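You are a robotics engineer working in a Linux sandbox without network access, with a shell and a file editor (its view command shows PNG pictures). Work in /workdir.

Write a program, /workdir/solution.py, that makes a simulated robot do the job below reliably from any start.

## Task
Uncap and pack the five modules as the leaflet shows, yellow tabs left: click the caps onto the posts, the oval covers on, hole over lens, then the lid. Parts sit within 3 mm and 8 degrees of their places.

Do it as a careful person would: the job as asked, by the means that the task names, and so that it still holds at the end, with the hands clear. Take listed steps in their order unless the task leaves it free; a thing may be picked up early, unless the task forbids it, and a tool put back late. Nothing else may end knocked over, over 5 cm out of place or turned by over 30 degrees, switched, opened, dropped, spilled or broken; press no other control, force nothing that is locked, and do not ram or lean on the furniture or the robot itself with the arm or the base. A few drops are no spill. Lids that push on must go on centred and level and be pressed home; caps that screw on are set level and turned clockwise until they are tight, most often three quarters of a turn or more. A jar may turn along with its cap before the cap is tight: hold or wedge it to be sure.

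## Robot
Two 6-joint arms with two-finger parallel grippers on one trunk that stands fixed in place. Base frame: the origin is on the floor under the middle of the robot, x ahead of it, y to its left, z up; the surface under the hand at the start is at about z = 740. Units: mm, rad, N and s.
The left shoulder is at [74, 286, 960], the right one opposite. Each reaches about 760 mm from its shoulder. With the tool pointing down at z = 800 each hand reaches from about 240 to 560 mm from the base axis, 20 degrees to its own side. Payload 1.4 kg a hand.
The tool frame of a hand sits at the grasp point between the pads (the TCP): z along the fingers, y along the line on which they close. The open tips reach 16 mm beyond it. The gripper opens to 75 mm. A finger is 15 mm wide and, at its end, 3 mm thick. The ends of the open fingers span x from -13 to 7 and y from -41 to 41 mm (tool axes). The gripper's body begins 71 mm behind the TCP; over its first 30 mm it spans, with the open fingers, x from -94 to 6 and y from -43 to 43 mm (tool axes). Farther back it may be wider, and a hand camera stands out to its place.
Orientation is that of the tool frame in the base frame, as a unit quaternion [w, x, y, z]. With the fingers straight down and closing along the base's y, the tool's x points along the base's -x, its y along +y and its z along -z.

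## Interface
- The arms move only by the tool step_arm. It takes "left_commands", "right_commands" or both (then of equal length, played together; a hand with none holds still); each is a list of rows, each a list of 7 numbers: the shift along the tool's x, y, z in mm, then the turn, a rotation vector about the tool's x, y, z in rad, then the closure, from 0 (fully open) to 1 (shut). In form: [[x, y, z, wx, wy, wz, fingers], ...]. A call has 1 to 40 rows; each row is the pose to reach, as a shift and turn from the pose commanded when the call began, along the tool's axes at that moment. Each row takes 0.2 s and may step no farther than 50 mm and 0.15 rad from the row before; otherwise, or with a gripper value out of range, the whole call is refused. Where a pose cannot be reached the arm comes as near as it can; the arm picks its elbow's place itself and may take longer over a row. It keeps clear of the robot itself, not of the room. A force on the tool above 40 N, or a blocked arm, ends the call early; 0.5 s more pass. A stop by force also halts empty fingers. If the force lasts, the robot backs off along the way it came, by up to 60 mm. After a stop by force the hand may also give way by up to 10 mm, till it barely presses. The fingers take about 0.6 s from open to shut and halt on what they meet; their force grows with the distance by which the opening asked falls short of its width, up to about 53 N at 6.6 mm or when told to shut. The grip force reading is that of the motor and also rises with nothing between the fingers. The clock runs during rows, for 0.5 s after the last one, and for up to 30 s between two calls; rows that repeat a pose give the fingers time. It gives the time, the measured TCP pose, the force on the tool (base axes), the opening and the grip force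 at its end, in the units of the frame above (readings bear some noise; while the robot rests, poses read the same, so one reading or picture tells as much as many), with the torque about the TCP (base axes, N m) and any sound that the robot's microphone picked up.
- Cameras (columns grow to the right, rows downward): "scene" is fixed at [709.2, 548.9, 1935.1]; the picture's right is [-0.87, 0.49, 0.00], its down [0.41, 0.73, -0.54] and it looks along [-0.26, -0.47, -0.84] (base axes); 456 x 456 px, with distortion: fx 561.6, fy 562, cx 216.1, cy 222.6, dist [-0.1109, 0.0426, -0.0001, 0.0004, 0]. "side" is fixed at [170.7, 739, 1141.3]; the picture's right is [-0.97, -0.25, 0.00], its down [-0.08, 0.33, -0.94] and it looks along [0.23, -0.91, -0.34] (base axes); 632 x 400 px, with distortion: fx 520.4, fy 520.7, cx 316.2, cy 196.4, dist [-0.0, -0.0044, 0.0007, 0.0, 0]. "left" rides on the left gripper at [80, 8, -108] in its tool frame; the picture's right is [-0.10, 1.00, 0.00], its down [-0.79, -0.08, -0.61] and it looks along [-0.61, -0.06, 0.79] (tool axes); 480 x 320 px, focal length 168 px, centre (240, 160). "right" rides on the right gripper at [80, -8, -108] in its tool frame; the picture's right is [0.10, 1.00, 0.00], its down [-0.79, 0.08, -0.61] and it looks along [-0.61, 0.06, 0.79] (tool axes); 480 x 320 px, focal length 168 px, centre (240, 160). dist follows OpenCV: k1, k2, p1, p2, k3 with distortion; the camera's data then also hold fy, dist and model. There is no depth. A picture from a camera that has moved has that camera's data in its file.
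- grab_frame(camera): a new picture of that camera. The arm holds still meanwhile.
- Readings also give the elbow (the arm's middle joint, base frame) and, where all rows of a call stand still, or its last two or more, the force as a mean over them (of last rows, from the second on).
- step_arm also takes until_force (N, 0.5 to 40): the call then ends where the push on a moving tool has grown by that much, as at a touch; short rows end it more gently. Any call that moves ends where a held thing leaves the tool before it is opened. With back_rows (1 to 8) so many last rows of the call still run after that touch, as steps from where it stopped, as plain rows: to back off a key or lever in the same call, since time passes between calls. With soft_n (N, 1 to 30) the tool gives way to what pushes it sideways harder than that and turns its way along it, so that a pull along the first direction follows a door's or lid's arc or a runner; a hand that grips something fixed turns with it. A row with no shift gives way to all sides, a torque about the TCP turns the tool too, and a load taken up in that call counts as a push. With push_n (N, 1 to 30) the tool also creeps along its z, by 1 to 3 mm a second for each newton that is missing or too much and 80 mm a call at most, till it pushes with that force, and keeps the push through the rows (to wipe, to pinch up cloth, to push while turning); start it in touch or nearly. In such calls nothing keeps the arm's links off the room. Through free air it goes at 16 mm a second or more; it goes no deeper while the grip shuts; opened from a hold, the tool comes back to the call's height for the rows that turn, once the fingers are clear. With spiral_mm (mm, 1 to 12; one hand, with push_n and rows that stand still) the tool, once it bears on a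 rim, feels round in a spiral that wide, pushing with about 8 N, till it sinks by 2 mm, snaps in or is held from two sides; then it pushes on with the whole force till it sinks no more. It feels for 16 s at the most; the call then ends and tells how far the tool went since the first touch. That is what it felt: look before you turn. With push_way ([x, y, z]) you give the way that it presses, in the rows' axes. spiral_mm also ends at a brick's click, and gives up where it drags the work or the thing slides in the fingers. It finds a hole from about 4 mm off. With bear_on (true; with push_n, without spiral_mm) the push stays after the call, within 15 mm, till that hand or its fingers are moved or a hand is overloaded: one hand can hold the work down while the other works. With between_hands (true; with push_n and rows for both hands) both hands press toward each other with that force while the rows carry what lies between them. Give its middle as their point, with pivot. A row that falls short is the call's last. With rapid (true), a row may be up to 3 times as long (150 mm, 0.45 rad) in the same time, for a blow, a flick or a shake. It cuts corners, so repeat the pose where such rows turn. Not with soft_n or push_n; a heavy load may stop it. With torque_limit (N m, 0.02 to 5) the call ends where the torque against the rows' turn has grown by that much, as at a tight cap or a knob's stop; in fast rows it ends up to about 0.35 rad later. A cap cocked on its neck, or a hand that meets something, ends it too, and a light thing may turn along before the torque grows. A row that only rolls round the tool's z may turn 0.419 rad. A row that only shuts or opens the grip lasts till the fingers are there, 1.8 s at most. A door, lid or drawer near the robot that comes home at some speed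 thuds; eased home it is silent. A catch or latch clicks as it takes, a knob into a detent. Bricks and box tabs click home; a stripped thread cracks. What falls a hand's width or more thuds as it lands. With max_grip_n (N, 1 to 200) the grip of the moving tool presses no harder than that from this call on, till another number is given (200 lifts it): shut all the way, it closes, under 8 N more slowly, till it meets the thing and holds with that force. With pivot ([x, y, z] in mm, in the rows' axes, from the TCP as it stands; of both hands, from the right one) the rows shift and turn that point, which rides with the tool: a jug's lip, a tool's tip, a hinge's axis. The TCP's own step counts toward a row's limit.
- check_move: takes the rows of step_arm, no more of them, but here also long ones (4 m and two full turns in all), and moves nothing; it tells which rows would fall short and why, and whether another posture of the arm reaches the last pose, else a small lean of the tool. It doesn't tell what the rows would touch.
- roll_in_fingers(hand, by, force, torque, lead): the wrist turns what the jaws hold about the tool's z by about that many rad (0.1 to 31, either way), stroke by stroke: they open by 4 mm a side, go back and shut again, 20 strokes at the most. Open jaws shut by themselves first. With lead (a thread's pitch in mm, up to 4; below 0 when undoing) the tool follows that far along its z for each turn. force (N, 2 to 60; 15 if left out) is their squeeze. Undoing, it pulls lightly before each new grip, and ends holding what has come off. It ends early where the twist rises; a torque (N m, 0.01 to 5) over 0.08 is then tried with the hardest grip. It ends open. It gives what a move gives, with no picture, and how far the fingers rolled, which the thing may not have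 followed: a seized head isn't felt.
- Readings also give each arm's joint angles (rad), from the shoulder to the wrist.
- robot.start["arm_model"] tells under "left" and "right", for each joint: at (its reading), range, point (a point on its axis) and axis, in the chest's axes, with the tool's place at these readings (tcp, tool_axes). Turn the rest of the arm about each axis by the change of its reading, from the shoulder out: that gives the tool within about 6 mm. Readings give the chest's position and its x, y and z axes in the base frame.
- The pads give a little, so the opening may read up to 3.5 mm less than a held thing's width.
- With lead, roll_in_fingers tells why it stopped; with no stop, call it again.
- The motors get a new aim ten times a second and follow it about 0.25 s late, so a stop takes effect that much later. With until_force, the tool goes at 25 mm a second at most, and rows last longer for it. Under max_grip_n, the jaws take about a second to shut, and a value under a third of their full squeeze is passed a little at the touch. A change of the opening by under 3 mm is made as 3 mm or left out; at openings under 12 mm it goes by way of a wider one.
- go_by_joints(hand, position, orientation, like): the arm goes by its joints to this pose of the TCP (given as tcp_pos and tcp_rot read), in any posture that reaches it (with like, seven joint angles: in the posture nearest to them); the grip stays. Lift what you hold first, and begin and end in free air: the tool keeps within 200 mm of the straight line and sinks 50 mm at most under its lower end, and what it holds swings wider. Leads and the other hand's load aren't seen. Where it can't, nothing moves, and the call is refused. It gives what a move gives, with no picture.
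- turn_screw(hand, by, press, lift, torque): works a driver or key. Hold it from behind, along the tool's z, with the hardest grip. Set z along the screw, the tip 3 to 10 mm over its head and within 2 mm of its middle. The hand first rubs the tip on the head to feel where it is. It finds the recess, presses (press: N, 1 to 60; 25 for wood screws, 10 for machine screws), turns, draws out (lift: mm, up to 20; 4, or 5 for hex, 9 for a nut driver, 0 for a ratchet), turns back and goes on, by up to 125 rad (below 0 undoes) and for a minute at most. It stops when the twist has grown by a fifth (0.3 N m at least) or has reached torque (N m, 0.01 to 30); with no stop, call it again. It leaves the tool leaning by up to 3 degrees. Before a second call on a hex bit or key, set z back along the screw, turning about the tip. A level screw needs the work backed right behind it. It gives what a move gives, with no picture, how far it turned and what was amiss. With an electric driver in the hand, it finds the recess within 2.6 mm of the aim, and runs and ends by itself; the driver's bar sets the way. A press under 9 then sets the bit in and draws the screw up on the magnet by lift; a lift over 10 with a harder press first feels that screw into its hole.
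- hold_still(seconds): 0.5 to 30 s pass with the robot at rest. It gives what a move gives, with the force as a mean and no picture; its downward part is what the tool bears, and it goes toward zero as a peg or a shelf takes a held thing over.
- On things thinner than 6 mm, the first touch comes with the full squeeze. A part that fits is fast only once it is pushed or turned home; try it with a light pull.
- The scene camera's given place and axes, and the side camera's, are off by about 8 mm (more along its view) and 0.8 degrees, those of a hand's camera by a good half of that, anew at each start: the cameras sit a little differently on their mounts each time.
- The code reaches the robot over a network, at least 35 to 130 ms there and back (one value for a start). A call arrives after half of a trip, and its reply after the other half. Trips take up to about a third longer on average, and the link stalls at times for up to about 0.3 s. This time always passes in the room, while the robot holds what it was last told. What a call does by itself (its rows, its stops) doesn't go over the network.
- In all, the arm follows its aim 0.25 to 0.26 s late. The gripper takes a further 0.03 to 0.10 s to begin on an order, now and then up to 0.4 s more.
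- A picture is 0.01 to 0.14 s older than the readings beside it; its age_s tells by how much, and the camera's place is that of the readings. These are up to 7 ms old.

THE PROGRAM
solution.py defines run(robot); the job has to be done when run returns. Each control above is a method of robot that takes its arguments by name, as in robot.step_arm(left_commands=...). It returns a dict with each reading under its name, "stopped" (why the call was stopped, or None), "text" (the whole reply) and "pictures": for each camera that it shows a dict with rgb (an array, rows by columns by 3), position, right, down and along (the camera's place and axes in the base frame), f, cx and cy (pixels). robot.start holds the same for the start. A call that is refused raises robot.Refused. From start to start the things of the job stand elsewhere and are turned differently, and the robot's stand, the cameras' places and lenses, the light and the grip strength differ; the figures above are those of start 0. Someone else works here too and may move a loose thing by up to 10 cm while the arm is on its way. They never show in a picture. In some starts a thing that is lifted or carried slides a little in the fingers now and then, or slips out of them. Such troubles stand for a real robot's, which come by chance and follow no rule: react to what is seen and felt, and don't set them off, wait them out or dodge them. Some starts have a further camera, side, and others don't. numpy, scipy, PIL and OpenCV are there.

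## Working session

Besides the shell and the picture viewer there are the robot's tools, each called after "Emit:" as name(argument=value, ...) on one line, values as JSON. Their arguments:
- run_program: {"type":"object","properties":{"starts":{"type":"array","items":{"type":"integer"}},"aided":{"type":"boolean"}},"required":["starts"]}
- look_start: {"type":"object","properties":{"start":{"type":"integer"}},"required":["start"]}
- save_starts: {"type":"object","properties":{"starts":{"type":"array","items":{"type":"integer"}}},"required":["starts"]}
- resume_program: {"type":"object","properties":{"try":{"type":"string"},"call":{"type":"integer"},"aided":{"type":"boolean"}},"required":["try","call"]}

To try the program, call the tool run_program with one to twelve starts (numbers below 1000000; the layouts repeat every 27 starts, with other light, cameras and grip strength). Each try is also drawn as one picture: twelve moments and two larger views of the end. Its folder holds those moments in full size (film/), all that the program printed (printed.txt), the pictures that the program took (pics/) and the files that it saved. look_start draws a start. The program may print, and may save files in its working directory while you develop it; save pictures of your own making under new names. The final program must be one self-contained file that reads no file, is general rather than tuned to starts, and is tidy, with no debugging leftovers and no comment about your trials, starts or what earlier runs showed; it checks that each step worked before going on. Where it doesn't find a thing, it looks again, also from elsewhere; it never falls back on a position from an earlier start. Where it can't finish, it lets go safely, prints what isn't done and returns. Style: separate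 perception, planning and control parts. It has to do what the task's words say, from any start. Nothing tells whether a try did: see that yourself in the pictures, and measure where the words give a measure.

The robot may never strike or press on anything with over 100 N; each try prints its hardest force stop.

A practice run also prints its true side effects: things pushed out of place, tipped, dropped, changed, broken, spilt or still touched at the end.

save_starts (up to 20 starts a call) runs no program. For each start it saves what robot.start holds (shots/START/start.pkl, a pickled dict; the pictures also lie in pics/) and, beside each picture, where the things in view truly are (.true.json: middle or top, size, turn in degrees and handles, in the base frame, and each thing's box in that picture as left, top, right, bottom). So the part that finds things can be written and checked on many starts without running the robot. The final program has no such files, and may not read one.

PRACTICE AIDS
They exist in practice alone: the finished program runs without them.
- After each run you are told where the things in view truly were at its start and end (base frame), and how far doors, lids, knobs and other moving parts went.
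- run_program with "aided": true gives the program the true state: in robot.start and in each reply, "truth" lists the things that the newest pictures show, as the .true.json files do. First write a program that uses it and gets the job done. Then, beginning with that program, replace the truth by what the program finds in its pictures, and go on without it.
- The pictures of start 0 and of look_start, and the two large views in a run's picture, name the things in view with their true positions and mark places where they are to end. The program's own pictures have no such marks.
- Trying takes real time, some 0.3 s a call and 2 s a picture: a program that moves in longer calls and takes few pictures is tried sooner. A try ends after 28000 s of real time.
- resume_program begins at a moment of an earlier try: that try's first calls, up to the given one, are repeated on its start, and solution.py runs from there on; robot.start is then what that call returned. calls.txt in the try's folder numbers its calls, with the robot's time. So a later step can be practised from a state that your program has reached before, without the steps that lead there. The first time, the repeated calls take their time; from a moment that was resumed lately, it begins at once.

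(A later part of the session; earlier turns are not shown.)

```bash
cd /workdir && cat src/d_scene.py
```

```text
# ======================================================================================
# Perception: what is where
# ======================================================================================

LOOSE = np.array([5.0, 5.0, 2.0, 0.008, 0.008, 0.2])       # the doubt about a thing that lies somewhere
PROPPED = np.array([5.0, 5.0, 3.0, 0.1, 0.04, 0.2])         # about a long one that has fallen on something
SEATED = np.array([1.5, 1.5, 1.5, 0.02, 0.02, 0.1])        # and about one that was just put in its place
SMALL_KINDS = (CAPPED, MODULE, CAP, COVER)
BENCH = ((150.0, -600.0), (780.0, 580.0))


def apart(place, others, gap):
    return all(np.hypot(*(place - other)[:2]) > gap for other in others)


class Thing:
    """A part of the job, with its pose and the covariance of that pose."""

    def __init__(self, kind, frame, kinds=None, score=1.0):
        self.kind, self.pose, self.seat = kind, frame, None
        self.kinds, self.score = kinds or (kind,), score    # what it may yet turn out to be, and how well it showed
        self.front = 0.0                                    # the evidence that it faces as the pose has it
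        self.home = False                                   # whether it is known to be fast in its seat
        self.failures = self.presses = 0
        self.propped = kind.long and frame[2, 3] > TABLE_Z + 2
        self.doubt()

    def doubt(self, spread=None):
        spread = spread if spread is not None else PROPPED if self.propped else LOOSE
        self.covariance = np.diag(np.square(spread)) if np.ndim(spread) == 1 else spread
        self.seen_from = None

    @property
    def place(self):
        return self.pose[:3, 3]

    @property
    def level(self):
        """Its pose without the slight tilt that stems from errors of sight."""
        return self.pose if self.propped and self.seat is None else flat_pose(*self.place, yaw_of(self.pose))

    @property
    def hull(self):
        return apply(self.pose, self.kind.shape.corners)

    @property
    def footing(self):
        """The height of the highest side of its foot."""
        return self.place[2] + np.max(np.abs(self.pose[2, :2]) * self.kind.size[:2])

    @property
    def block(self):
        half_x, half_y, radius = self.kind.size if self.seat is None else self.kind.waist
        block = Block(self.pose, half_x, half_y, self.kind.height, radius)
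        if self.kind is BLISTER:
            return Hollowed(block, [Block(self.pose @ frame, POCKET_HALF, POCKET_HALF, 40, 8.2) for frame in POCKETS])
        return block

    def lies_in(self, blister):
        return blister is not self and (np.abs(apply(inverse(blister.pose), self.place)[:2]) < blister.kind.size[:2]).all()

    def refine(self, shot, reach=0.0, turns=(0.0,), shape=None, enough=0.6):
        """Take in one more shot; false if the thing does not show where it should."""
        shape = shape or (self.kind.shape if self.seat is None else self.kind.seated)
        start = self.pose
        if reach:
            start = search_near([shot], shape, start, reach, turns, limit=0.1 if self.kind is LID else 0.4)[1]
        if self.kind is LID and reach > 10:
            start = slide_lid(shot, start)
        expected = self.pose @ flat_pose(0, 0, 0, yaw_of(inverse(self.pose) @ start))
        spin = np.kron(np.eye(2), expected[:3, :3].T @ self.pose[:3, :3])
        drift = 0.3 + 0.008 * np.linalg.norm(shot.eye - self.seen_from) if self.seen_from is not None else 0.0
        covariance = spin @ self.covariance @ spin.T + np.diag(np.square([drift, drift, drift, 1e-3, 1e-3, 4e-3]))
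        fit = fit_shape(shot, shape, start, covariance, expected, (3, 2, 1.5), 2.5 if self.kind is LID else 5.0)
        if fit.share < enough or fit.matched < 8:
            return False
        if not self.kind.period:
            fit.pose = fit.pose @ flat_pose(0, 0, 0, -yaw_of(inverse(expected) @ fit.pose))
        self.pose, self.seen_from = fit.pose, shot.eye
        self.covariance = np.linalg.inv(np.linalg.inv(covariance) + fit.information)
        return True

    def shows_seated(self, shot):
        """Whether the thing shows in its seat, fully down and facing the right way; its pose is brought up to date."""
        if self.kind is MODULE:
            frame = track_tab(shot, self.pose)
            frame = None if frame is None else turn_about_tab(shot, frame)
            if frame is None or np.linalg.norm((frame - self.pose)[:3, 3]) > 6:
                return False
            self.pose = frame
            return True
        height = self.place[2]
        self.doubt(SEATED)
        if not self.refine(shot, 2, span(12 * DEG, 6 * DEG) if self.kind is COVER else [0]):
            return False
        if self.kind is BLISTER:
            if self.footing > height + 2.0:
                return False
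            self.pose = flat_pose(*self.place[:2], height, yaw_of(self.pose))
            self.doubt(SEATED * [1, 1, 0.03, 0.03, 0.03, 1])
            self.refine(shot)
        return self.kind is not COVER or ring_evidence(shot, self.pose) > -0.05

    def find_front(self, shot, least=0.0):
        """Turn the pose of a module or a cover if the thing proves to face another way."""
        turn = tab_turn(shot, self.pose) if self.kind is MODULE else None
        if turn is not None:
            self.front = 1.0
        elif self.kind is COVER:
            self.front += ring_evidence(shot, self.pose)
            turn, self.front = np.pi * (self.front < 0), abs(self.front)
        if turn is not None and abs(turn) > least:
            spin = np.kron(np.eye(2), rotation(turn * UP))
            self.pose, self.covariance = self.pose @ flat_pose(0, 0, 0, turn), spin.T @ self.covariance @ spin


class Scene:
    """The fixtures and the things on the bench."""

    def __init__(self):
        self.plate, self.leaflet, self.things, self.trays = None, None, [], []
        self.strangers = []     # the room taken by what has turned up where nothing was known to be

    def missing(self):
        """The kinds of which not all have been found."""
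        count = collections.Counter(thing.kind.upright for thing in self.things)
        caps, modules = 5 - count[CAPPED] - count[CAP], 5 - count[CAPPED] - count[MODULE]
        wanted = {BLISTER: 1 - count[BLISTER], LID: 1 - count[LID], CAPPED: min(caps, modules), CAP: caps, MODULE: modules,
                  COVER: 5 - count[COVER]}
        return [kind for kind, number in wanted.items() if number > 0]

    def forget(self, *things):
        self.things = [thing for thing in self.things if thing not in things]

    def loose(self, *kinds):
        return [thing for thing in self.things if thing.kind.upright in kinds and thing.seat is None]

    def seated(self, kind, seat=0):
        return next((thing for thing in self.things if thing.kind is kind and thing.seat == seat), None)

    def seat_pose(self, kind, seat):
        if kind is BLISTER:
            return self.plate @ NEST
        if kind is CAP:
            return raised(self.plate @ POSTS[seat], CAP_ON_POST)
        if kind is COVER:
            return raised(self.seat_pose(MODULE, seat), COVER_ON_MODULE)
        blister = self.seated(BLISTER).level
        return raised(blister, LID_ON_BLISTER) if kind is LID else blister @ POCKETS[seat]

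    # ---- obstacles

    def floors(self):
        """The level surfaces above the table on which a thing may stand."""
        return ([Block(frame, *half, TRAY_FLOOR) for frame, half in self.trays]
                + [Block(self.plate @ pose([-41.25, 0, 0]), 68, 119, PLATE_TOP)])

    def floor_at(self, place):
        point = np.r_[place[:2], TABLE_Z + 1]
        for blister in self.things:
            if blister.kind is BLISTER and Thing(CAP, pose(point)).lies_in(blister):
                return blister.place[2] + POCKET_FLOOR
        return TABLE_Z + max([2 * block.half[2] for block in self.floors() if block.distance(point) < 0], default=0)

    def resting(self, kind, frame):
        """The pose in which a long thing lies at this place, on whatever is under it."""
        xy = grid(span(kind.size[0] - 4, 4), span(kind.size[1] - 4, 4))
        columns = apply(frame, np.column_stack([xy, 0 * xy[:, 0]]))[:, None] + np.outer(np.arange(0.5, 40), UP)
        filled = np.any([block.distance(columns) < 0 for block in self.floors() + self.blocks()], axis=0)
        heights = (filled * np.arange(1, 41)).max(1)
        plane = linprog([1, 0, 0], -np.column_stack([np.ones(len(xy)), xy]), -heights, bounds=(None, None)).x
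        return frame @ pose(plane[0] * UP, rotation([np.arctan(plane[2]), -np.arctan(plane[1]), 0]))

    def tray_walls(self):
        wall = TRAY_RIM / 2
        return [block for frame, (half_x, half_y) in self.trays for side in (-1, 1)
                for block in (Block(frame @ pose([side * (half_x - wall), 0, 0]), wall, half_y, TRAY_HEIGHT),
                              Block(frame @ pose([0, side * (half_y - wall), 0]), half_x, wall, TRAY_HEIGHT))]

    def blocks(self, without=()):
        """What stands above the floors."""
        if self.plate is None:
            return []
        blocks = [thing.block for thing in self.things if thing not in without] + self.tray_walls() + self.strangers
        blocks += [Block(self.plate @ frame, 12.6, 12.6, POST_HEIGHT, 12.6) for frame in POSTS]
        for side in (-1, 1):
            blocks.append(Block(self.plate @ pose([-75, side * 80.5, PLATE_TOP]), 22.5, 9.5, 5))
            blocks.append(Block(self.plate @ pose([-41.25, side * 131, 0]), 13, 13, 7))
        leaflet, half = (self.leaflet, LEAFLET_HALF) if self.leaflet is not None else (self.plate @ pose([70, 0, 0]), 330)
        blocks.append(Block(leaflet @ LEAFLET_FACE @ pose([0, 0, -12]), LEAFLET_SLANT / 2 + 6, half + 6, 18))
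        blocks.append(Block(leaflet @ pose([90, 0, 0]), 88, half + 3, 4))
        return blocks

    # ---- what a camera should see

    def landmark(self):
        """The plate with what is fixed on it, as one shape, and the bodies that may hide it."""
        parts = [PLATE_RIM] + [Placed(POST, frame) for k, frame in enumerate(POSTS) if not self.seated(CAP, k)]
        parts += [Placed(Shape(Solid([CAP_BODY[0] + CAP_ON_POST * UP, CAP_BODY[1] + CAP_ON_POST * UP,
                                      stack(circle(12.62, 1.6), [(0, 0)])[0]], 30, BLUE),
                               Placed(CAP_DISC, pose(CAP_ON_POST * UP))), frame)
                  for k, frame in enumerate(POSTS) if self.seated(CAP, k)]
        blister = self.seated(BLISTER)
        if blister:
            rims = [rim for k, rim in enumerate(POCKET_RIMS) if not self.seated(MODULE, k)]
            parts.append(Placed(Shape(FLANGE, *rims), inverse(self.plate) @ blister.pose))
        else:
            parts.append(BRACKETS)
        hulls = [self.cover_of(thing) for thing in self.things
                 if thing.seat is None or thing.kind not in (CAP, BLISTER)]
        return Shape(*parts), hulls

    def cover_of(self, thing):
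        return apply(thing.pose, thing.kind.corners) if thing.kind.long else thing.hull

    def clutter(self, thing):
        """The small bodies that could hide this thing or be mistaken for its outline."""
        hulls = [other.hull for other in self.things if not other.kind.long and other is not thing]
        hulls += [apply(self.plate @ frame, POST.corners) for frame in POSTS]
        return [hull for hull in hulls if thing.kind.long or np.hypot(*(hull.mean(0) - thing.place)[:2]) > 10]

    def fixtures(self):
        hulls = [apply(self.plate, PLATE_RIM.corners)] + [apply(self.plate @ frame, POST.corners) for frame in POSTS]
        return hulls + ([apply(self.leaflet, LEAFLET.corners)] if self.leaflet is not None else [])

    # ---- finding things

    def find_leaflet(self, shots):
        steps = grid(np.arange(50, 260, 6.0), span(180, 12), [0], [0], [0], span(24 * DEG, 2 * DEG))
        frames = self.plate @ step_pose(steps)
        scores = sum(contrast(shot, LEAFLET, frames, blur=3.0, limit=0.2) for shot in shots) / len(shots)
        if scores.max() > 0.03:
            self.leaflet = search_near(shots, LEAFLET, frames[scores.argmax()], 12, span(2 * DEG, DEG), 2.0, limit=0.2)[1]

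    def find_trays(self, shots):
        self.trays, ground = [], Map(*BENCH, TABLE_Z + TRAY_HEIGHT)
        for half in TRAY_SIZES:
            known = [Block(frame, x, y, TRAY_HEIGHT).corners for frame, (x, y) in self.trays]
            score, frame = ground.match([shot.masked(self.fixtures() + known, 4) for shot in shots], half, RED, 0.05)
            if score > 0.25:
                rim = Rim(rounded_box(*half, 0, 8.0), 0, TRAY_HEIGHT, RED, BRIGHT)
                self.trays.append((search_near(shots, rim, frame, 5, span(1.5 * DEG, 0.5 * DEG))[1], half))

    def confirm(self, shots):
        """Forget the loose things that do not show where they were."""
        for thing in self.loose(BLISTER, LID, *SMALL_KINDS):
            thing.doubt()
            views = [shot.masked(self.clutter(thing), 1) for shot in self.nearest(shots, thing.pose)]
            if views and not any(thing.refine(shot, 5, enough=0.7) for shot in views):
                self.forget(thing)

    @staticmethod
    def nearest(shots, frame):
        """The three closest shots with a free view of this place."""
        return sorted((shot for shot in shots if shot.share_seen(CAPPED.shape, frame) > 0.9),
                      key=lambda shot: np.linalg.norm(shot.eye - frame[:3, 3]))[:3]

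    def find_in_pockets(self, shots):
        """Look for modules that sit as they should in pockets which were thought to be empty."""
        for seat in range(5) if self.seated(BLISTER) else ():
            module = Thing(MODULE, self.seat_pose(MODULE, seat))
            module.seat = seat
            if not self.seated(MODULE, seat) and sum(map(module.shows_seated, self.nearest(shots, module.pose))) > 1:
                module.home = True
                self.things.append(module)

    def find_long(self, shots, kind, lead=None):
        """Look for the blister or the lid on the bare table, then on whatever it may have fallen on at the lead."""
        things, walls = [self.cover_of(thing) for thing in self.things], [block.corners for block in self.tray_walls()]
        look = (0.15, POCKET_RIMS) if kind is BLISTER else (0.008, ())
        clear = [shot.masked(things + walls + self.fixtures() + [block.corners for block in self.floors()], 1) for shot in shots]
        score, frame = Map((90, BENCH[0][1]), (680, 350), TABLE_Z + kind.height).match(clear, kind.size[:2], GREY, *look)
        dbg('   long', kind.name, '%.2f' % score, frame[:2, 3], '%.0f' % (yaw_of(frame) / DEG))  # DEV
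        if score > (0.2 if kind is BLISTER else 0.33):
            self.things.append(Thing(kind, frame))
        elif lead is not None:
            clear = [shot.masked(things + (walls + self.fixtures()[1:]) * (kind is LID), 1) for shot in shots]
            maps = [Map(lead[:2] - 150, lead[:2] + 150, TABLE_Z + floor + kind.height) for floor in (0, 7, 14, 21)]
            score, frame = max((ground.match(clear, kind.size[:2], GREY, *look, 100) for ground in maps), key=lambda pair: pair[0])
            dbg('   long near', kind.name, '%.2f' % score, frame[:2, 3], '%.0f' % (yaw_of(frame) / DEG))  # DEV
            if score > 0.16:
                self.things.append(Thing(kind, self.resting(kind, frame)))

    def find_small(self, shots, kinds):
        """Look for modules, caps and covers of these kinds, and take the clearest of them for the missing ones."""
        ground = Map(*BENCH, TABLE_Z + 14)
        hulls = [apply(self.leaflet, LEAFLET.corners)] if self.leaflet is not None else []
        shots = [shot.masked(hulls) for shot in shots]
        taken = [thing.place for thing in self.things if not thing.kind.long]
        posts = [(self.plate @ post)[:3, 3] for post in POSTS]
        tried, found = [], []
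        for spot in (spot for shot in shots[::-1] if kinds for spot in ground.dark_spots(shot)):
            if apart(spot, taken + posts, 17) and apart(spot, tried, 5):
                tried.append(spot)
                frame = flat_pose(*spot[:2], self.floor_at(spot))
                thing = self.identify(self.nearest(shots, frame), frame, kinds)
                if thing and apart(thing.place, taken, 15) and apart(thing.place, posts, 11 + thing.kind.size[0]):
                    found.append(thing)
                    taken.append(thing.place)
        dbg('   found', [(t.kind.name, round(float(t.score), 2)) for t in found], 'of', len(tried))  # DEV
        for thing in sorted(found, key=lambda thing: -thing.score):
            if thing.kind.upright in self.missing():
                self.things.append(thing)

    def note_strangers(self, shot, place):
        """Look for small things that someone has put near this place; true if there are any."""
        known, count = [thing.place for thing in self.things if not thing.kind.long and thing.place[2] < place[2] + 30], len(self.strangers)
        for spot in Map(place[:2] - 90, place[:2] + 90, place[2] + 10).dark_spots(shot):
            if np.hypot(*(spot - place)[:2]) < 42 and apart(spot, known, 15):
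                found = self.identify([shot], flat_pose(*spot[:2], self.floor_at(spot)), SMALL_KINDS)
                dbg('    stranger', spot, found and (found.kind.name, found.score))  # DEV
                self.strangers += [found.block] if found and found.score > 0.2 else []
        return len(self.strangers) > count

    def identify(self, shots, frame, kinds, reach=9.0):
        """The small thing of one of these kinds that shows best near the frame, or None."""
        best = None
        for kind in (kind for kind in kinds if shots and kind is not OVERTURNED_COVER):
            shape = COVER_BODY if kind is COVER else kind.shape
            turns = np.arange(0, (TURN if kind in TOPPLED else np.pi) if kind.period else 1e-3, 20 * DEG)
            starts = [search_near([shot], shape, frame, reach, turns, 1.5, blur=0.8)[1] for shot in shots]
            scores, fits = zip(*[match(shot, shape, flat_pose(*start[:2, 3], self.floor_at(start[:3, 3]), yaw_of(start)))
                                 for shot, start in zip(shots, starts)])
            fit, score = fits[int(np.argmax(scores))], np.mean(scores) * (1 if kind.upright is kind else 0.9)
            if score > (best.score if best else 0.12) and fit.share > 0.72:
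                rings = [contrast(shot, COVER_RING, np.array([each.pose, each.pose @ HALF_TURN]), blur=0.6, limit=1.0).max()
                         for shot, each in zip(shots, fits)]
                best = Thing(OVERTURNED_COVER if kind is COVER and max(rings) < 0.28 else kind, fit.pose, kinds, score)
                best.find_front(shots[int(np.argmax(scores))])
        return best
```

```bash
cd /workdir && cat src/e_plan.py
```

```text
# ======================================================================================
# Planning: grasps, places and ways
# ======================================================================================

SAFE_Z = TABLE_Z + 50.0         # only the leaflet and the robot reach higher than this
ROBOT_FRONT = 163.0
ROBOT_BODY = [Block(pose([0, 0, 780]), ROBOT_FRONT, 700, 75)] + [Block(pose([60, y, 850]), 70, 70, 210, 70) for y in (-300, 300)]
TABLE = Block(pose([0, 0, TABLE_Z - 200]), 2000, 2000, 200)
FINGER_SECTIONS = [(16, -7, 2.0), (10, -12, 3.4), (2, -18, 4.6), (-8, -26, 6.2), (-18, -35, 9), (-30, -45, 14),
                   (-45, -58, 20), (-66, -94, 23)]       # z, x of the slanted edge, thickness
FINGER_POINTS = np.array([(x, side * y, z, side) for z, edge, thickness in FINGER_SECTIONS for side in (-1, 1)
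                          for x in np.linspace(edge, 6.6, 3) for y in (0, thickness)])
BODY_POINTS = np.vstack([grid([-94, -44, 6], [-45, 0, 45], [-75, -110]), grid([-85, -5], [-40, 40], [-160, -210]),
                         [(x, y, z) for x, z in ((71, -115), (89, -101), (85, -132), (102, -119)) for y in (-22, 22)]])
HAND_POINTS = np.vstack([FINGER_POINTS, np.column_stack([BODY_POINTS, np.zeros(len(BODY_POINTS))])])
TIP_CORNER = np.array([7.0, 0.0, 16.0])
FLIP = pose(axes=rotation([np.pi, 0, 0]))


class Trouble(Exception):
    """A step did not go as planned."""


class Lost(Trouble):
    """A thing is no longer where it was thought to be."""

    def __init__(self, thing, how):
        super().__init__(f"the {thing.kind.name} {how}")
        self.thing = thing


MISHAPS = (Trouble, ArithmeticError, IndexError, ValueError, np.linalg.LinAlgError)


def hand_points(tools, width):
    local = HAND_POINTS[:, :3] + np.multiply.outer(np.asarray(width, float) / 2, HAND_POINTS[:, 3])[..., None] * [0, 1, 0]
    return local @ np.swapaxes(tools[..., :3, :3], -1, -2) + tools[..., None, :3, 3]


def hand_blocks(arm):
    """The hand, and the wrist behind it, as obstacles for the other arm."""
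    return [Block(arm.tool @ pose([-12, 0, -20]), 19, arm.width / 2 + 8, 36),
            Block(arm.tool @ pose([-44, 0, -250]), 52, 55, 230), Block(arm.tool @ pose([55, 0, -136]), 50, 22, 36)]


def top_grasp(yaw, lean, low, along=0.0):
    """The tool's pose in the frame of a thing that it takes from above, tips down to the height low."""
    axes = tool_axes(yaw, lean)
    behind = 7.0 * (1 - lean / (45 * DEG))
    low += 14.0 * np.sin(max(-lean, 0))
    return pose(np.array([along - behind * np.cos(yaw), -behind * np.sin(yaw), low]) - axes @ TIP_CORNER, axes)


def under_grasp(yaw, lean, height):
    """The tool's pose in the frame of a thing that it takes from below, the middle of its tips at this height."""
    return pose([0, 0, height]) @ FLIP @ pose(axes=tool_axes(yaw, lean)) @ pose([0, 0, -14])


def hook(kind, holds):
    """The tilt with which a load enters its seat: a cover leads with the end that is away from the camera."""
    angle = 9 * DEG * (kind is COVER) * np.sign(holds[..., 1, 0])
    return pose(axes=rotation(np.multiply.outer(angle, [1.0, 0, 0])))


def righting(grips):
    """The angle by which a toppled thing can be tipped back, till the hand or its camera comes too near the table."""
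    return np.where(grips[..., 0, 0] < 0, 45, 26) * DEG - np.arcsin(grips[..., 0, 2])


class Grasps:
    """Ways to hold a thing: the tool's poses in its frame before and after closing, the openings and costs."""

    def __init__(self, kind, grips, gaps, costs, holds=None):
        self.kind, self.grips, self.gaps, self.costs = kind, grips, gaps, costs
        on_ends = np.abs(kind.askew(grips)) > 60 * DEG
        self.holds = np.where(on_ends[..., None, None], grips, kind.squared(grips)) if holds is None else holds
        self.openings, self.widths = kind.width(grips) + 2 * gaps, kind.width(self.holds)

    def __getitem__(self, index):
        return Grasps(self.kind, self.grips[index], self.gaps[index], self.costs[index], self.holds[index])

    def fit_to_seat(self, mount):
        """Whether the thing is held square and deep enough, and a lid so that the camera sees both its ends."""
        kind, holds = self.kind, self.holds
        fit = (np.abs(kind.askew(self.grips)) < 6.5 * DEG) & (apply(holds, [TIP_CORNER])[:, 0, 2] < kind.height - 4.5)
        if kind.oval:
            fit &= self.widths < 2 * kind.waist[0] + 0.55
        if kind is LID:
            ends = apply(inverse(holds @ mount), grid([-92, 92], [0], [kind.height]))
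            fit &= (ends[..., 1] > -0.85 * ends[..., 2]).all(1) & (np.abs(holds[:, 0, 3]) < 45)
        return fit

    @classmethod
    @functools.cache
    def of(cls, kind, tight=False):
        """Grasps from above. The tight ones open less, take a cover by its upper edge, or tilt away to the side."""
        if kind in TOPPLED:
            return cls.across(kind, 4.0 if tight else 8.0)
        leans = np.arange(-22.5 * DEG if kind.long else 0, kind.steepest, 7.5 * DEG)
        yaws, offsets = ([0, np.pi], span(75, 15)) if kind.long else (np.arange(24) * 15 * DEG, [0])
        gaps = [6.0, 3.5] if not tight else [5.0] if kind is LID else [3.0, 1.5]
        raises = [0, 3.5] if tight and kind is COVER else [0]
        sways = np.array([-11, -6, 6, 11]) * DEG if tight and kind is LID else [0]
        yaw, lean, along, gap, up, sway = grid(yaws, leans, offsets, gaps, raises, sways).T
        grips = np.array([top_grasp(*values) for values in zip(yaw, lean, 0 * up, along)])
        grips = pose(np.outer(kind.low + up + 25 * np.abs(sway), UP), rotation(np.outer(sway, [1, 0, 0]))) @ grips
        askew = np.abs(kind.askew(grips)) / (45 * DEG)
        costs = (1.5 * (lean / (45 * DEG)) ** 2 + 0.3 * (lean < 0) + (along / 50) ** 2 + np.minimum(2.5 * askew ** 2, 2.0)
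                 + 0.2 * (6 - gap) + 0.3 * up + 200 * sway ** 2)
        return cls(kind, grips, gap, costs)[(askew < 1.01) | (askew > 1.99)]

    @classmethod
    def across(cls, kind, gap):
        """Grasps across a toppled thing; the farther it can then be tipped back, the better."""
        grips = np.array([top_grasp(yaw, lean * DEG, kind.low) for yaw, lean in grid([0, np.pi], np.arange(-22.5, 46, 7.5))])
        return cls(kind, grips, np.full(len(grips), gap), 0.2 * (8 - gap) + 0.1 * np.maximum(65 - righting(grips) / DEG, 0))

    @classmethod
    def held(cls, arm):
        grips = inverse(arm.load_pose)[None]
        held = cls(arm.load.kind, grips, np.array([3.5]), np.zeros(1), grips)
        held.widths = np.array([arm.width])
        return held

    @classmethod
    def on_top(cls, kind):
        """Poses in which the shut finger tips stand on the middle of the thing's top."""
        yaw, lean = grid(np.arange(24) * 15 * DEG, np.array([0, -10, 10, 20, 30]) * DEG).T
        axes = np.array([tool_axes(*values) for values in zip(yaw, lean)])
        tips = np.column_stack([7 * np.sign(lean), 0 * lean, 16 + 0 * lean])
        grips = pose(kind.height * UP - (axes @ tips[..., None])[..., 0], axes)
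        return cls(kind, grips, -kind.width(grips) / 2, 3 * np.abs(lean))

    @classmethod
    def facing(cls, kind, held):
        """Grasps from the far side of a thing that is held with this grip, the fingers crossed."""
        closing = np.arctan2(held[1, 1], held[0, 1])
        if held[2, 2] < 0:
            grips = [under_grasp(turn - closing, lean, 5.0) for turn, lean in grid([0, np.pi], [-30 * DEG, -20 * DEG])]
        else:
            grips = [top_grasp(turn + closing, lean, kind.low + 2) for turn, lean in grid([0, np.pi], [0, 15 * DEG])]
        return cls(kind, np.array(grips), np.full(4, 10.0), np.zeros(4))


class Carry:
    """A plan to carry a thing: the arm, its grasp, and the pose in which the thing is set down."""

    def __init__(self, cost=np.inf, arm=None, grasp=None, goal=None, final=False):
        self.cost, self.arm, self.grasp, self.goal, self.final = cost, arm, grasp, goal, final


def equal_poses(kind, frame):
    """The poses in which a thing is as good as in this one."""
    return frame @ pose(axes=rotation(np.arange(0, TURN - 0.01, kind.period or 15 * DEG)[:, None] * UP))


class Planner:
    def __init__(self, scene, arms):
        self.scene, self.arms = scene, arms

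    def other(self, arm):
        return self.arms[arm is self.arms[0]]

    # ---- costs

    @staticmethod
    def strain(arm, tools):
        """Zero for a pose that is easy to reach, infinite for one that is not within reach."""
        q, short = arm.rough_joints(tools)
        margin = arm.chain.margin(q)
        return np.where((short > 0) | (margin < 0.08), np.inf, 4 * np.maximum(0.4 - margin, 0) + 7 * np.maximum(0.8 - q[..., 2], 0))

    @staticmethod
    def gaps(tools, width, blocks):
        """For each block and each pose, the distance between the hand and that block."""
        points = hand_points(tools, width)
        gaps = np.full((len(blocks), len(tools)), 99.0)
        for k, block in enumerate(blocks):
            near = block.distance(tools[:, :3, 3]) < 250
            gaps[k, near] = block.distance(points[near]).min(-1)
        return gaps

    def crowding(self, tools, width, thing, floor):
        """The cost of the hand's nearness to anything but the thing and the floor that it stands on."""
        higher = [block for block in self.scene.floors() if TABLE_Z + 2 * block.half[2] > floor + 3]
        gaps = self.gaps(tools, width, self.scene.blocks([thing]) + higher)
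        body = apply(tools, BODY_POINTS)
        headroom = np.min([block.distance(body).min(-1) for block in self.scene.blocks([thing]) + [TABLE]], axis=0)
        cost = (np.maximum(1 - gaps / 5, 0) ** 2).sum(0) * 2.5 + np.maximum(1 - headroom / 20, 0) ** 2 * 3
        return np.where((gaps.min(0) < -2) | (headroom < 4), np.inf, cost)

    def cramped(self, arm, tools, width=40.0):
        """The cost of the hand's nearness to the robot's body, which the robot judges by its own readings."""
        true, read = (self.gaps(frames, width, ROBOT_BODY).min(0) for frames in (tools, arm.chain.forward(arm.rough_joints(tools)[0])))
        return np.where((true < 10) | (read < 14), np.inf, np.maximum(28 - read, 0) / 3)

    def take_costs(self, arm, thing, grasps):
        tools = thing.level @ grasps.grips
        costs = grasps.costs + np.maximum(self.strain(arm, tools), self.strain(arm, raised(tools, 45)))
        fair = np.isfinite(costs)
        costs[fair] += self.crowding(tools[fair], grasps.openings[fair], thing, thing.place[2])
        fair = np.isfinite(costs)
        costs[fair] += np.max([self.cramped(arm, raised(tools[fair], height), grasps.openings[fair]) for height in (0, 25)], axis=0)
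        return costs

    def put_costs(self, arm, thing, grasps, goals):
        """For each grasp, the cost of setting the thing down in the best of the goals, and that goal."""
        tools = goals @ grasps.holds[:, None]
        entering = raised(goals @ (hook(thing.kind, grasps.holds) @ grasps.holds)[:, None], 10)
        costs = np.max([self.strain(arm, frames) for frames in (tools, entering, raised(tools, 45))], axis=0)
        if thing.kind is COVER:     # it has to be aimed very finely, which a stretched elbow does badly
            costs += 5 * np.maximum(1.3 - arm.rough_joints(entering)[0][..., 2], 0)
        beyond = costs > np.sort(costs, axis=1)[:, [min(len(goals) - 1, 7)]]
        fair = np.isfinite(costs) & ~beyond
        widths = np.broadcast_to(grasps.widths[:, None] + 7, costs.shape)
        costs[fair] += self.crowding(tools[fair], widths[fair], thing, goals[0, 2, 3])
        costs[fair] += self.cramped(arm, tools[fair])
        costs[beyond | ~grasps.fit_to_seat(arm.mount)[:, None]] = np.inf
        return costs.min(1), goals[costs.argmin(1)]

    # ---- carrying

    def free_spots(self, thing):
        """Poses on the table or in a tray with room all round."""
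        half_x, half_y, _ = thing.kind.size
        yaws = np.arange(0, thing.kind.period or 0.01, 15 * DEG) if thing.kind.long else [0]
        spots = step_pose(grid(np.arange(275, 540, 20.0), span(400, 20), [TABLE_Z + 9], [0], [0], yaws))
        outline = apply(spots, stack(rounded_box(half_x, half_y, 0, 8.0), [(0, 0)])[0])
        room = np.min([block.distance(outline * [1, 1, 0] + [0, 0, z]).min(-1) for z in (TABLE_Z + 3, TABLE_Z + 10)
                       for block in self.scene.blocks([thing]) + self.scene.floors()[-1:]], axis=0)
        spots = spots[(room > 16) & (outline[..., 0].min(-1) > 235)]
        spots[:, 2, 3] = [self.scene.floor_at(place) for place in spots[:, :3, 3]]
        return spots, 0.5 * np.maximum(1 - room[(room > 16) & (outline[..., 0].min(-1) > 235)] / 32, 0)

    def takings(self, thing):
        """The arms that can take the thing, or the one that has it, with their grasps and costs."""
        for arm in self.arms:
            if arm.load is thing:
                return [(arm, Grasps.held(arm), np.zeros(1))]
        options = []
        for grasps in (Grasps.of(thing.kind), Grasps.of(thing.kind, tight=True)):
            for arm in (arm for arm in self.arms if arm.load is None):
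                costs = self.take_costs(arm, thing, grasps)
                if np.isfinite(costs).any():
                    options.append((arm, grasps[np.isfinite(costs)], costs[np.isfinite(costs)]))
            if any(costs.min() < 3 for _, _, costs in options):
                break
        return options

    def lift(self, thing):
        """The easiest way to pick the thing up."""
        return min((Carry(costs.min(), arm, grasps[costs.argmin()]) for arm, grasps, costs in self.takings(thing)),
                   key=lambda plan: plan.cost, default=Carry())

    def direct(self, thing, seat, takings):
        best = Carry()
        for arm, grasps, costs in takings:
            more, goals = self.put_costs(arm, thing, grasps, equal_poses(thing.kind, seat))
            k = (costs + more).argmin()
            if costs[k] + more[k] < best.cost:
                best = Carry(costs[k] + more[k], arm, grasps[k], goals[k], True)
        return best

    def relay(self, thing, seat, takings):
        """Set the thing down on a free spot, from where it is easy to bring to its seat."""
        spots, narrow = self.free_spots(thing)
        chosen = np.argsort(narrow + np.linalg.norm(spots[:, :3, 3] - seat[:3, 3], axis=1) / 400)[:60]
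        turns = np.array([0, np.pi]) if thing.kind.long else np.arange(0, TURN, 20 * DEG)
        frames = (spots[chosen, None] @ pose(axes=rotation(turns[:, None] * UP))).reshape(-1, 4, 4)
        grasps, onward = Grasps.of(thing.kind), np.full(len(frames), 12.0)
        grasps = grasps[grasps.gaps > 5]
        for arm in self.arms:
            costs = grasps.costs + self.put_costs(arm, thing, grasps, equal_poses(thing.kind, seat))[0]
            good = np.argsort(costs)[:24]
            onward = np.minimum(onward, (costs[good] + self.strain(arm, frames[:, None] @ grasps.grips[good])).min(1))
        onward += np.repeat(narrow[chosen] + np.arange(len(chosen)) / 200, len(turns))
        best = Carry()
        for arm, grasps, costs in takings:
            good = np.argsort(costs)[:24]
            total = onward[:, None] + costs[good] + self.strain(arm, frames[:, None] @ grasps.holds[good])
            spot, k = np.unravel_index(np.argsort(total, axis=None)[:200], total.shape)
            tools = frames[spot] @ grasps.holds[good[k]]
            total = total[spot, k] + self.crowding(tools, grasps.widths[good[k]] + 7, thing, TABLE_Z) + self.cramped(arm, tools)
            n = total.argmin()
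            if total[n] < best.cost:
                best = Carry(total[n], arm, grasps[good[k[n]]], frames[spot[n]])
        return best

    def carry(self, thing, seat):
        """The next leg of the thing's way to its seat."""
        takings = self.takings(thing)
        plan = self.direct(thing, seat, takings)
        if plan.cost > 4.0:
            detour = self.relay(thing, seat, takings)
            plan = detour if detour.cost + 2.5 < plan.cost else plan
        return plan

    def parking(self, arm, tipped=0.0):
        """The nearest free spot on which the arm can set its load down, level or tipped back by this angle."""
        thing, grasps = arm.load, Grasps.held(arm)
        spots, narrow = self.free_spots(thing)
        turns = np.array([0, np.pi]) if thing.kind.long else np.arange(0, TURN, 20 * DEG)
        tilt = pose(axes=rotation([0, -tipped, 0]))
        tilt = raised(tilt, -apply(tilt, thing.kind.shape.corners)[:, 2].min()) if tipped else tilt
        frames = (spots[:, None] @ pose(axes=rotation(turns[:, None] * UP)) @ tilt).reshape(-1, 4, 4)
        tools = frames @ grasps.holds[0]
        costs = np.repeat(narrow, len(turns)) + self.strain(arm, tools) + np.linalg.norm((tools - arm.tool)[:, :3] @ [50, 0, 0, 1], axis=1) / 200
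        good = np.argsort(costs)[:100]
        costs = costs[good] + self.crowding(tools[good], grasps.widths[0] + 7, thing, TABLE_Z) + self.cramped(arm, tools[good])
        if not np.isfinite(costs).any():
            raise Trouble(f"there is no room to set the {thing.kind.name} down")
        return frames[good[costs.argmin()]]

    def touch_spot(self, arm, goal):
        """A bare place on or before the plate, where the load can be stood for a moment, or None."""
        places = apply(self.scene.plate, grid([-37.0, -135.0], span(100, 11.25), [0]))
        frames = pose([[*place[:2], self.scene.floor_at(place)] for place in places], goal[:3, :3])
        tools, blocks = frames @ inverse(arm.load_pose), self.scene.blocks([arm.load])
        outline = apply(frames, stack(rounded_box(*arm.load.kind.size, 4.0), [(0, 2)])[0])
        room = np.min([block.distance(outline).min(-1) for block in blocks + self.scene.floors()[:-1]], axis=0)
        costs = self.strain(arm, tools) + self.crowding(tools, arm.width, arm.load, TABLE_Z + PLATE_TOP)
        costs += np.maximum(1 - room / 8, 0) + np.linalg.norm((frames - goal)[:, :3, 3], axis=1) / 100
        costs += np.where(room < 2.5, np.inf, self.cramped(arm, tools))
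        return frames[costs.argmin()] if costs.min() < 6 else None

    def over_tray(self, arm):
        """Up to three different tool poses that hold the lid before the red of a tray, the best first."""
        steps = step_pose(grid(span(80, 20), span(80, 20), [38], [0], [0], np.arange(0, TURN, 15 * DEG)))
        costs, tools = [np.zeros(0)], [np.zeros((0, 4, 4))]
        for frame, half in self.scene.trays:
            tools.append(frame @ steps @ inverse(arm.load_pose))
            eye, corners = (tools[-1] @ arm.mount)[:, None, :3, 3], apply(frame @ steps, grid([-92, 92], [-25, 25], [19]))
            behind = eye + (corners - eye) * (eye[..., 2:] - TABLE_Z - TRAY_FLOOR) / (eye - corners)[..., 2:]
            outside = np.maximum(Block(frame, *half, 80).distance(behind + 32 * UP) + 32, 0)
            costs.append((outside * (100 / np.linalg.norm(corners - eye, axis=2)) ** 3).sum(1) / 10)
        costs, tools, chosen = np.concatenate(costs), np.concatenate(tools), []
        costs += self.strain(arm, tools) + self.cramped(arm, tools) + np.linalg.norm(tools[:, :3, 0] - arm.tool[:3, 0], axis=1) / 4
        costs[self.gaps(tools, arm.width, self.scene.blocks([arm.load])).min(0) < 10] = np.inf
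        while len(chosen) < 3 and np.isfinite(costs).any():
            chosen.append(tools[costs.argmin()])
            costs[np.linalg.norm((tools - chosen[-1])[:, :3, 0], axis=1) < 0.4] = np.inf
        return chosen

    def press(self, thing):
        """The best way to set the finger tips on the thing's top."""
        grasps = Grasps.on_top(thing.kind)
        options = [(arm, self.take_costs(arm, thing, grasps)) for arm in self.arms if arm.load is None]
        return min((Carry(costs.min(), arm, grasps[costs.argmin()]) for arm, costs in options if np.isfinite(costs).any()),
                   key=lambda plan: plan.cost, default=Carry())

    def meeting(self, holder, takes):
        """Where in the air the other hand can best take the holder's load: its pose and which grip."""
        taker, upright = self.other(holder), inverse(holder.load_pose)[2, 2] < 0
        toward = holder.chain.mirror * (1 if upright else -1)
        x, bearing, tilt, spin = grid([340, 380], span(40 * DEG, 10 * DEG), np.arange(55, 100, 7.5) * DEG,
                                      np.arange(0, TURN, 10 * DEG)).T
        axes = rotation(np.outer(bearing, UP)) @ rotation(np.outer(-toward * tilt, [1, 0, 0])) @ rotation(np.outer(spin, UP))
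        frames = pose(np.column_stack([x, 0 * x, 870 + 0 * x]), axes)
        held = self.strain(holder, frames @ inverse(holder.load_pose))
        frames, held = frames[np.isfinite(held)], held[np.isfinite(held)]
        back = pose([0, 0, -60 if upright else 60])
        total = held[:, None] + takes.costs + np.maximum(self.strain(taker, frames[:, None] @ takes.grips),
                                                         self.strain(taker, frames[:, None] @ back @ takes.grips))
        place, k = np.unravel_index(np.argsort(total, axis=None)[:200], total.shape)
        total, blocks = total[place, k], self.scene.blocks([holder.load]) + [TABLE] + ROBOT_BODY
        for tools in (frames[place] @ inverse(holder.load_pose), frames[place] @ takes.grips[k], frames[place] @ back @ takes.grips[k]):
            total += 4 * np.maximum(1 - self.gaps(tools, 45.0, blocks).min(0) / 30, 0) ** 2
        if not len(total) or total.min() > 8:
            raise Trouble("the hands find no place to meet")
        return frames[place[total.argmin()]], takes[k[total.argmin()]]

    def square_grip(self, arm, kind, place, grip):
        """The grip, turned about the thing's axis so that the pads meet its flat sides well enough."""
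        turns = span(180 * DEG, 5 * DEG)
        grips = pose(axes=rotation(turns[:, None] * UP)) @ grip
        tools = np.array([place @ grips, place @ pose(60 * UP) @ grips])
        costs = self.strain(arm, tools).max(0) + 0.5 * np.abs(turns) + (kind.askew(grips) / (25 * DEG)) ** 2
        blocks = self.scene.blocks(self.scene.things) + self.scene.floors() + [TABLE] + ROBOT_BODY
        return grips[(costs + 4 * np.maximum(1 - self.gaps(tools[0], 40.0, blocks).min(0) / 30, 0) ** 2).argmin()]

    # ---- looking

    def view(self, arm, target, distance, turn=0.0, lean=0.0, off=16 * DEG, tried=()):
        """A tool pose from which the camera sees the target, as near to the wishes as may be but from a new side, or None."""
        turns, leans = grid(span(90 * DEG, 15 * DEG), np.arange(-20, 51, 5) * DEG).T
        bearing = np.arctan2(*(target - arm.chain.base)[1::-1])
        tilt = rotation(np.outer(leans, [np.sin(bearing), -np.cos(bearing), 0]))
        axes = tilt @ rotation(np.outer(bearing + turns, UP)) @ FINGERS_DOWN
        tools = pose(target - distance * axes @ [-np.sin(off), 0, np.cos(off)] - axes @ arm.mount[:3, 3], axes)
        costs = self.strain(arm, tools) + self.cramped(arm, tools) + np.abs(turns - turn) + 2 * np.abs(leans - lean)
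        costs += sum(3 * (np.linalg.norm((tools @ arm.mount)[:, :3, 3] - eye, axis=1) < distance / 4) for eye in tried)
        blocks = self.scene.blocks([arm.load]) + ROBOT_BODY + hand_blocks(self.other(arm))
        costs[(self.gaps(tools, arm.width, blocks).min(0) < 20) | (hand_points(tools, arm.width)[..., 2].min(-1) < SAFE_Z - 10)] = np.inf
        return tools[costs.argmin()] if np.isfinite(costs.min()) else None

    def square_on(self, arm, target):
        """The turn of a view that looks straight across the plate."""
        return yaw_of(self.scene.plate) - np.arctan2(*(target - arm.chain.base)[1::-1])

    def side_views(self, arm, tool, behind=False):
        """Poses above and beside a grasp, or rather behind it, the best first, for a close look at its place."""
        tools = raised(tool, 60) @ pose([[0, 35, 0], [0, -35, 0], [-45, 0, 0], [0, 0, 0]])
        gaps = self.gaps(tools, arm.width if behind else 60.0, self.scene.blocks(self.scene.things) + ROBOT_BODY).min(0)
        costs = np.minimum(self.strain(arm, tools) + self.cramped(arm, tools), 50) + np.maximum(15 - gaps, 0)
        order = np.argsort(costs + [0, 0, -3 if behind else 1.5, 2])
        return tools[order[:max(np.count_nonzero(costs < 12), 1)]]

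    # ---- ways

    def lowest(self, arm, tools):
        points = hand_points(tools, arm.width)[..., 2].min(-1)
        return points if arm.load is None else np.minimum(points, apply(tools @ arm.load_pose, arm.load.kind.corners)[..., 2].min(-1) - 8)

    def aloft(self, arm, tools):
        return shifted(tools, np.maximum(SAFE_Z - self.lowest(arm, tools), 0)[..., None] * UP)

    def clearance(self, arm, tools, blocks):
        """The least distance, in these poses, between the hand and the blocks, and between its load and the robot."""
        gaps = [self.gaps(tools, arm.width, blocks).min()]
        if arm.load:
            gaps += [block.distance(apply(tools @ arm.load_pose, arm.load.kind.corners)).min() for block in ROBOT_BODY]
        return min(gaps)

    def route(self, arm, goal):
        """Postures that take the hand up, across and down to the goal, clear of everything."""
        here, there = self.aloft(arm, arm.tool), self.aloft(arm, goal)
        first, last = arm.joints_for(here)[0], arm.joints_for(there)[0]
        blocks = self.scene.blocks(self.scene.things) + ROBOT_BODY + hand_blocks(self.other(arm))
        enough = min(15.0, self.clearance(arm, np.array([here, there]), blocks) - 1)
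        detours = [[]] + [[arm.joints_for(arm.station(bearing, radius, height))[0] * [1, 1, 1, 1, 1, 0] + share * np.eye(6)[5]
                           for bearing, share in stops]
                          for radius, height in ((330, 860), (280, 950))
                          for stops in ([((first[0] + last[0]) / 2, (first[5] + last[5]) / 2)], [(first[0], first[5])],
                                        [(last[0], last[5])], [(first[0], first[5]), (last[0], last[5])])]
        best, widest = None, -np.inf
        for stops in detours:
            knots = [first, *stops, last]
            path = np.vstack([np.linspace(a, b, int(np.abs(b - a).max() / 0.09) + 2)[1:] for a, b in zip(knots[:-1], knots[1:])])
            tools = arm.tool_at(path, 0.0)
            sagging = self.lowest(arm, tools) < SAFE_Z - 1
            tools = self.aloft(arm, tools)
            path[sagging] = arm.joints_for(tools[sagging])[0] if sagging.any() else path[sagging]
            gap = min(self.clearance(arm, tools, blocks), self.gaps(arm.chain.forward(path), arm.width, ROBOT_BODY).min())
            if gap > widest:
                best, widest = path, gap
            if gap >= enough:
                break
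        if widest < min(enough, 0):
            raise Trouble(f"the {arm.side} hand finds no free way")
        ends = [arm.joints_for(between(a, b, np.linspace(0, 1, int(abs(b[2, 3] - a[2, 3]) / 20) + 2)[1:]))[0]
                for a, b in ((arm.tool, here), (there, goal))]
        return np.vstack([ends[0], ends[0][-1:], best, best[-1:], ends[1]])
```

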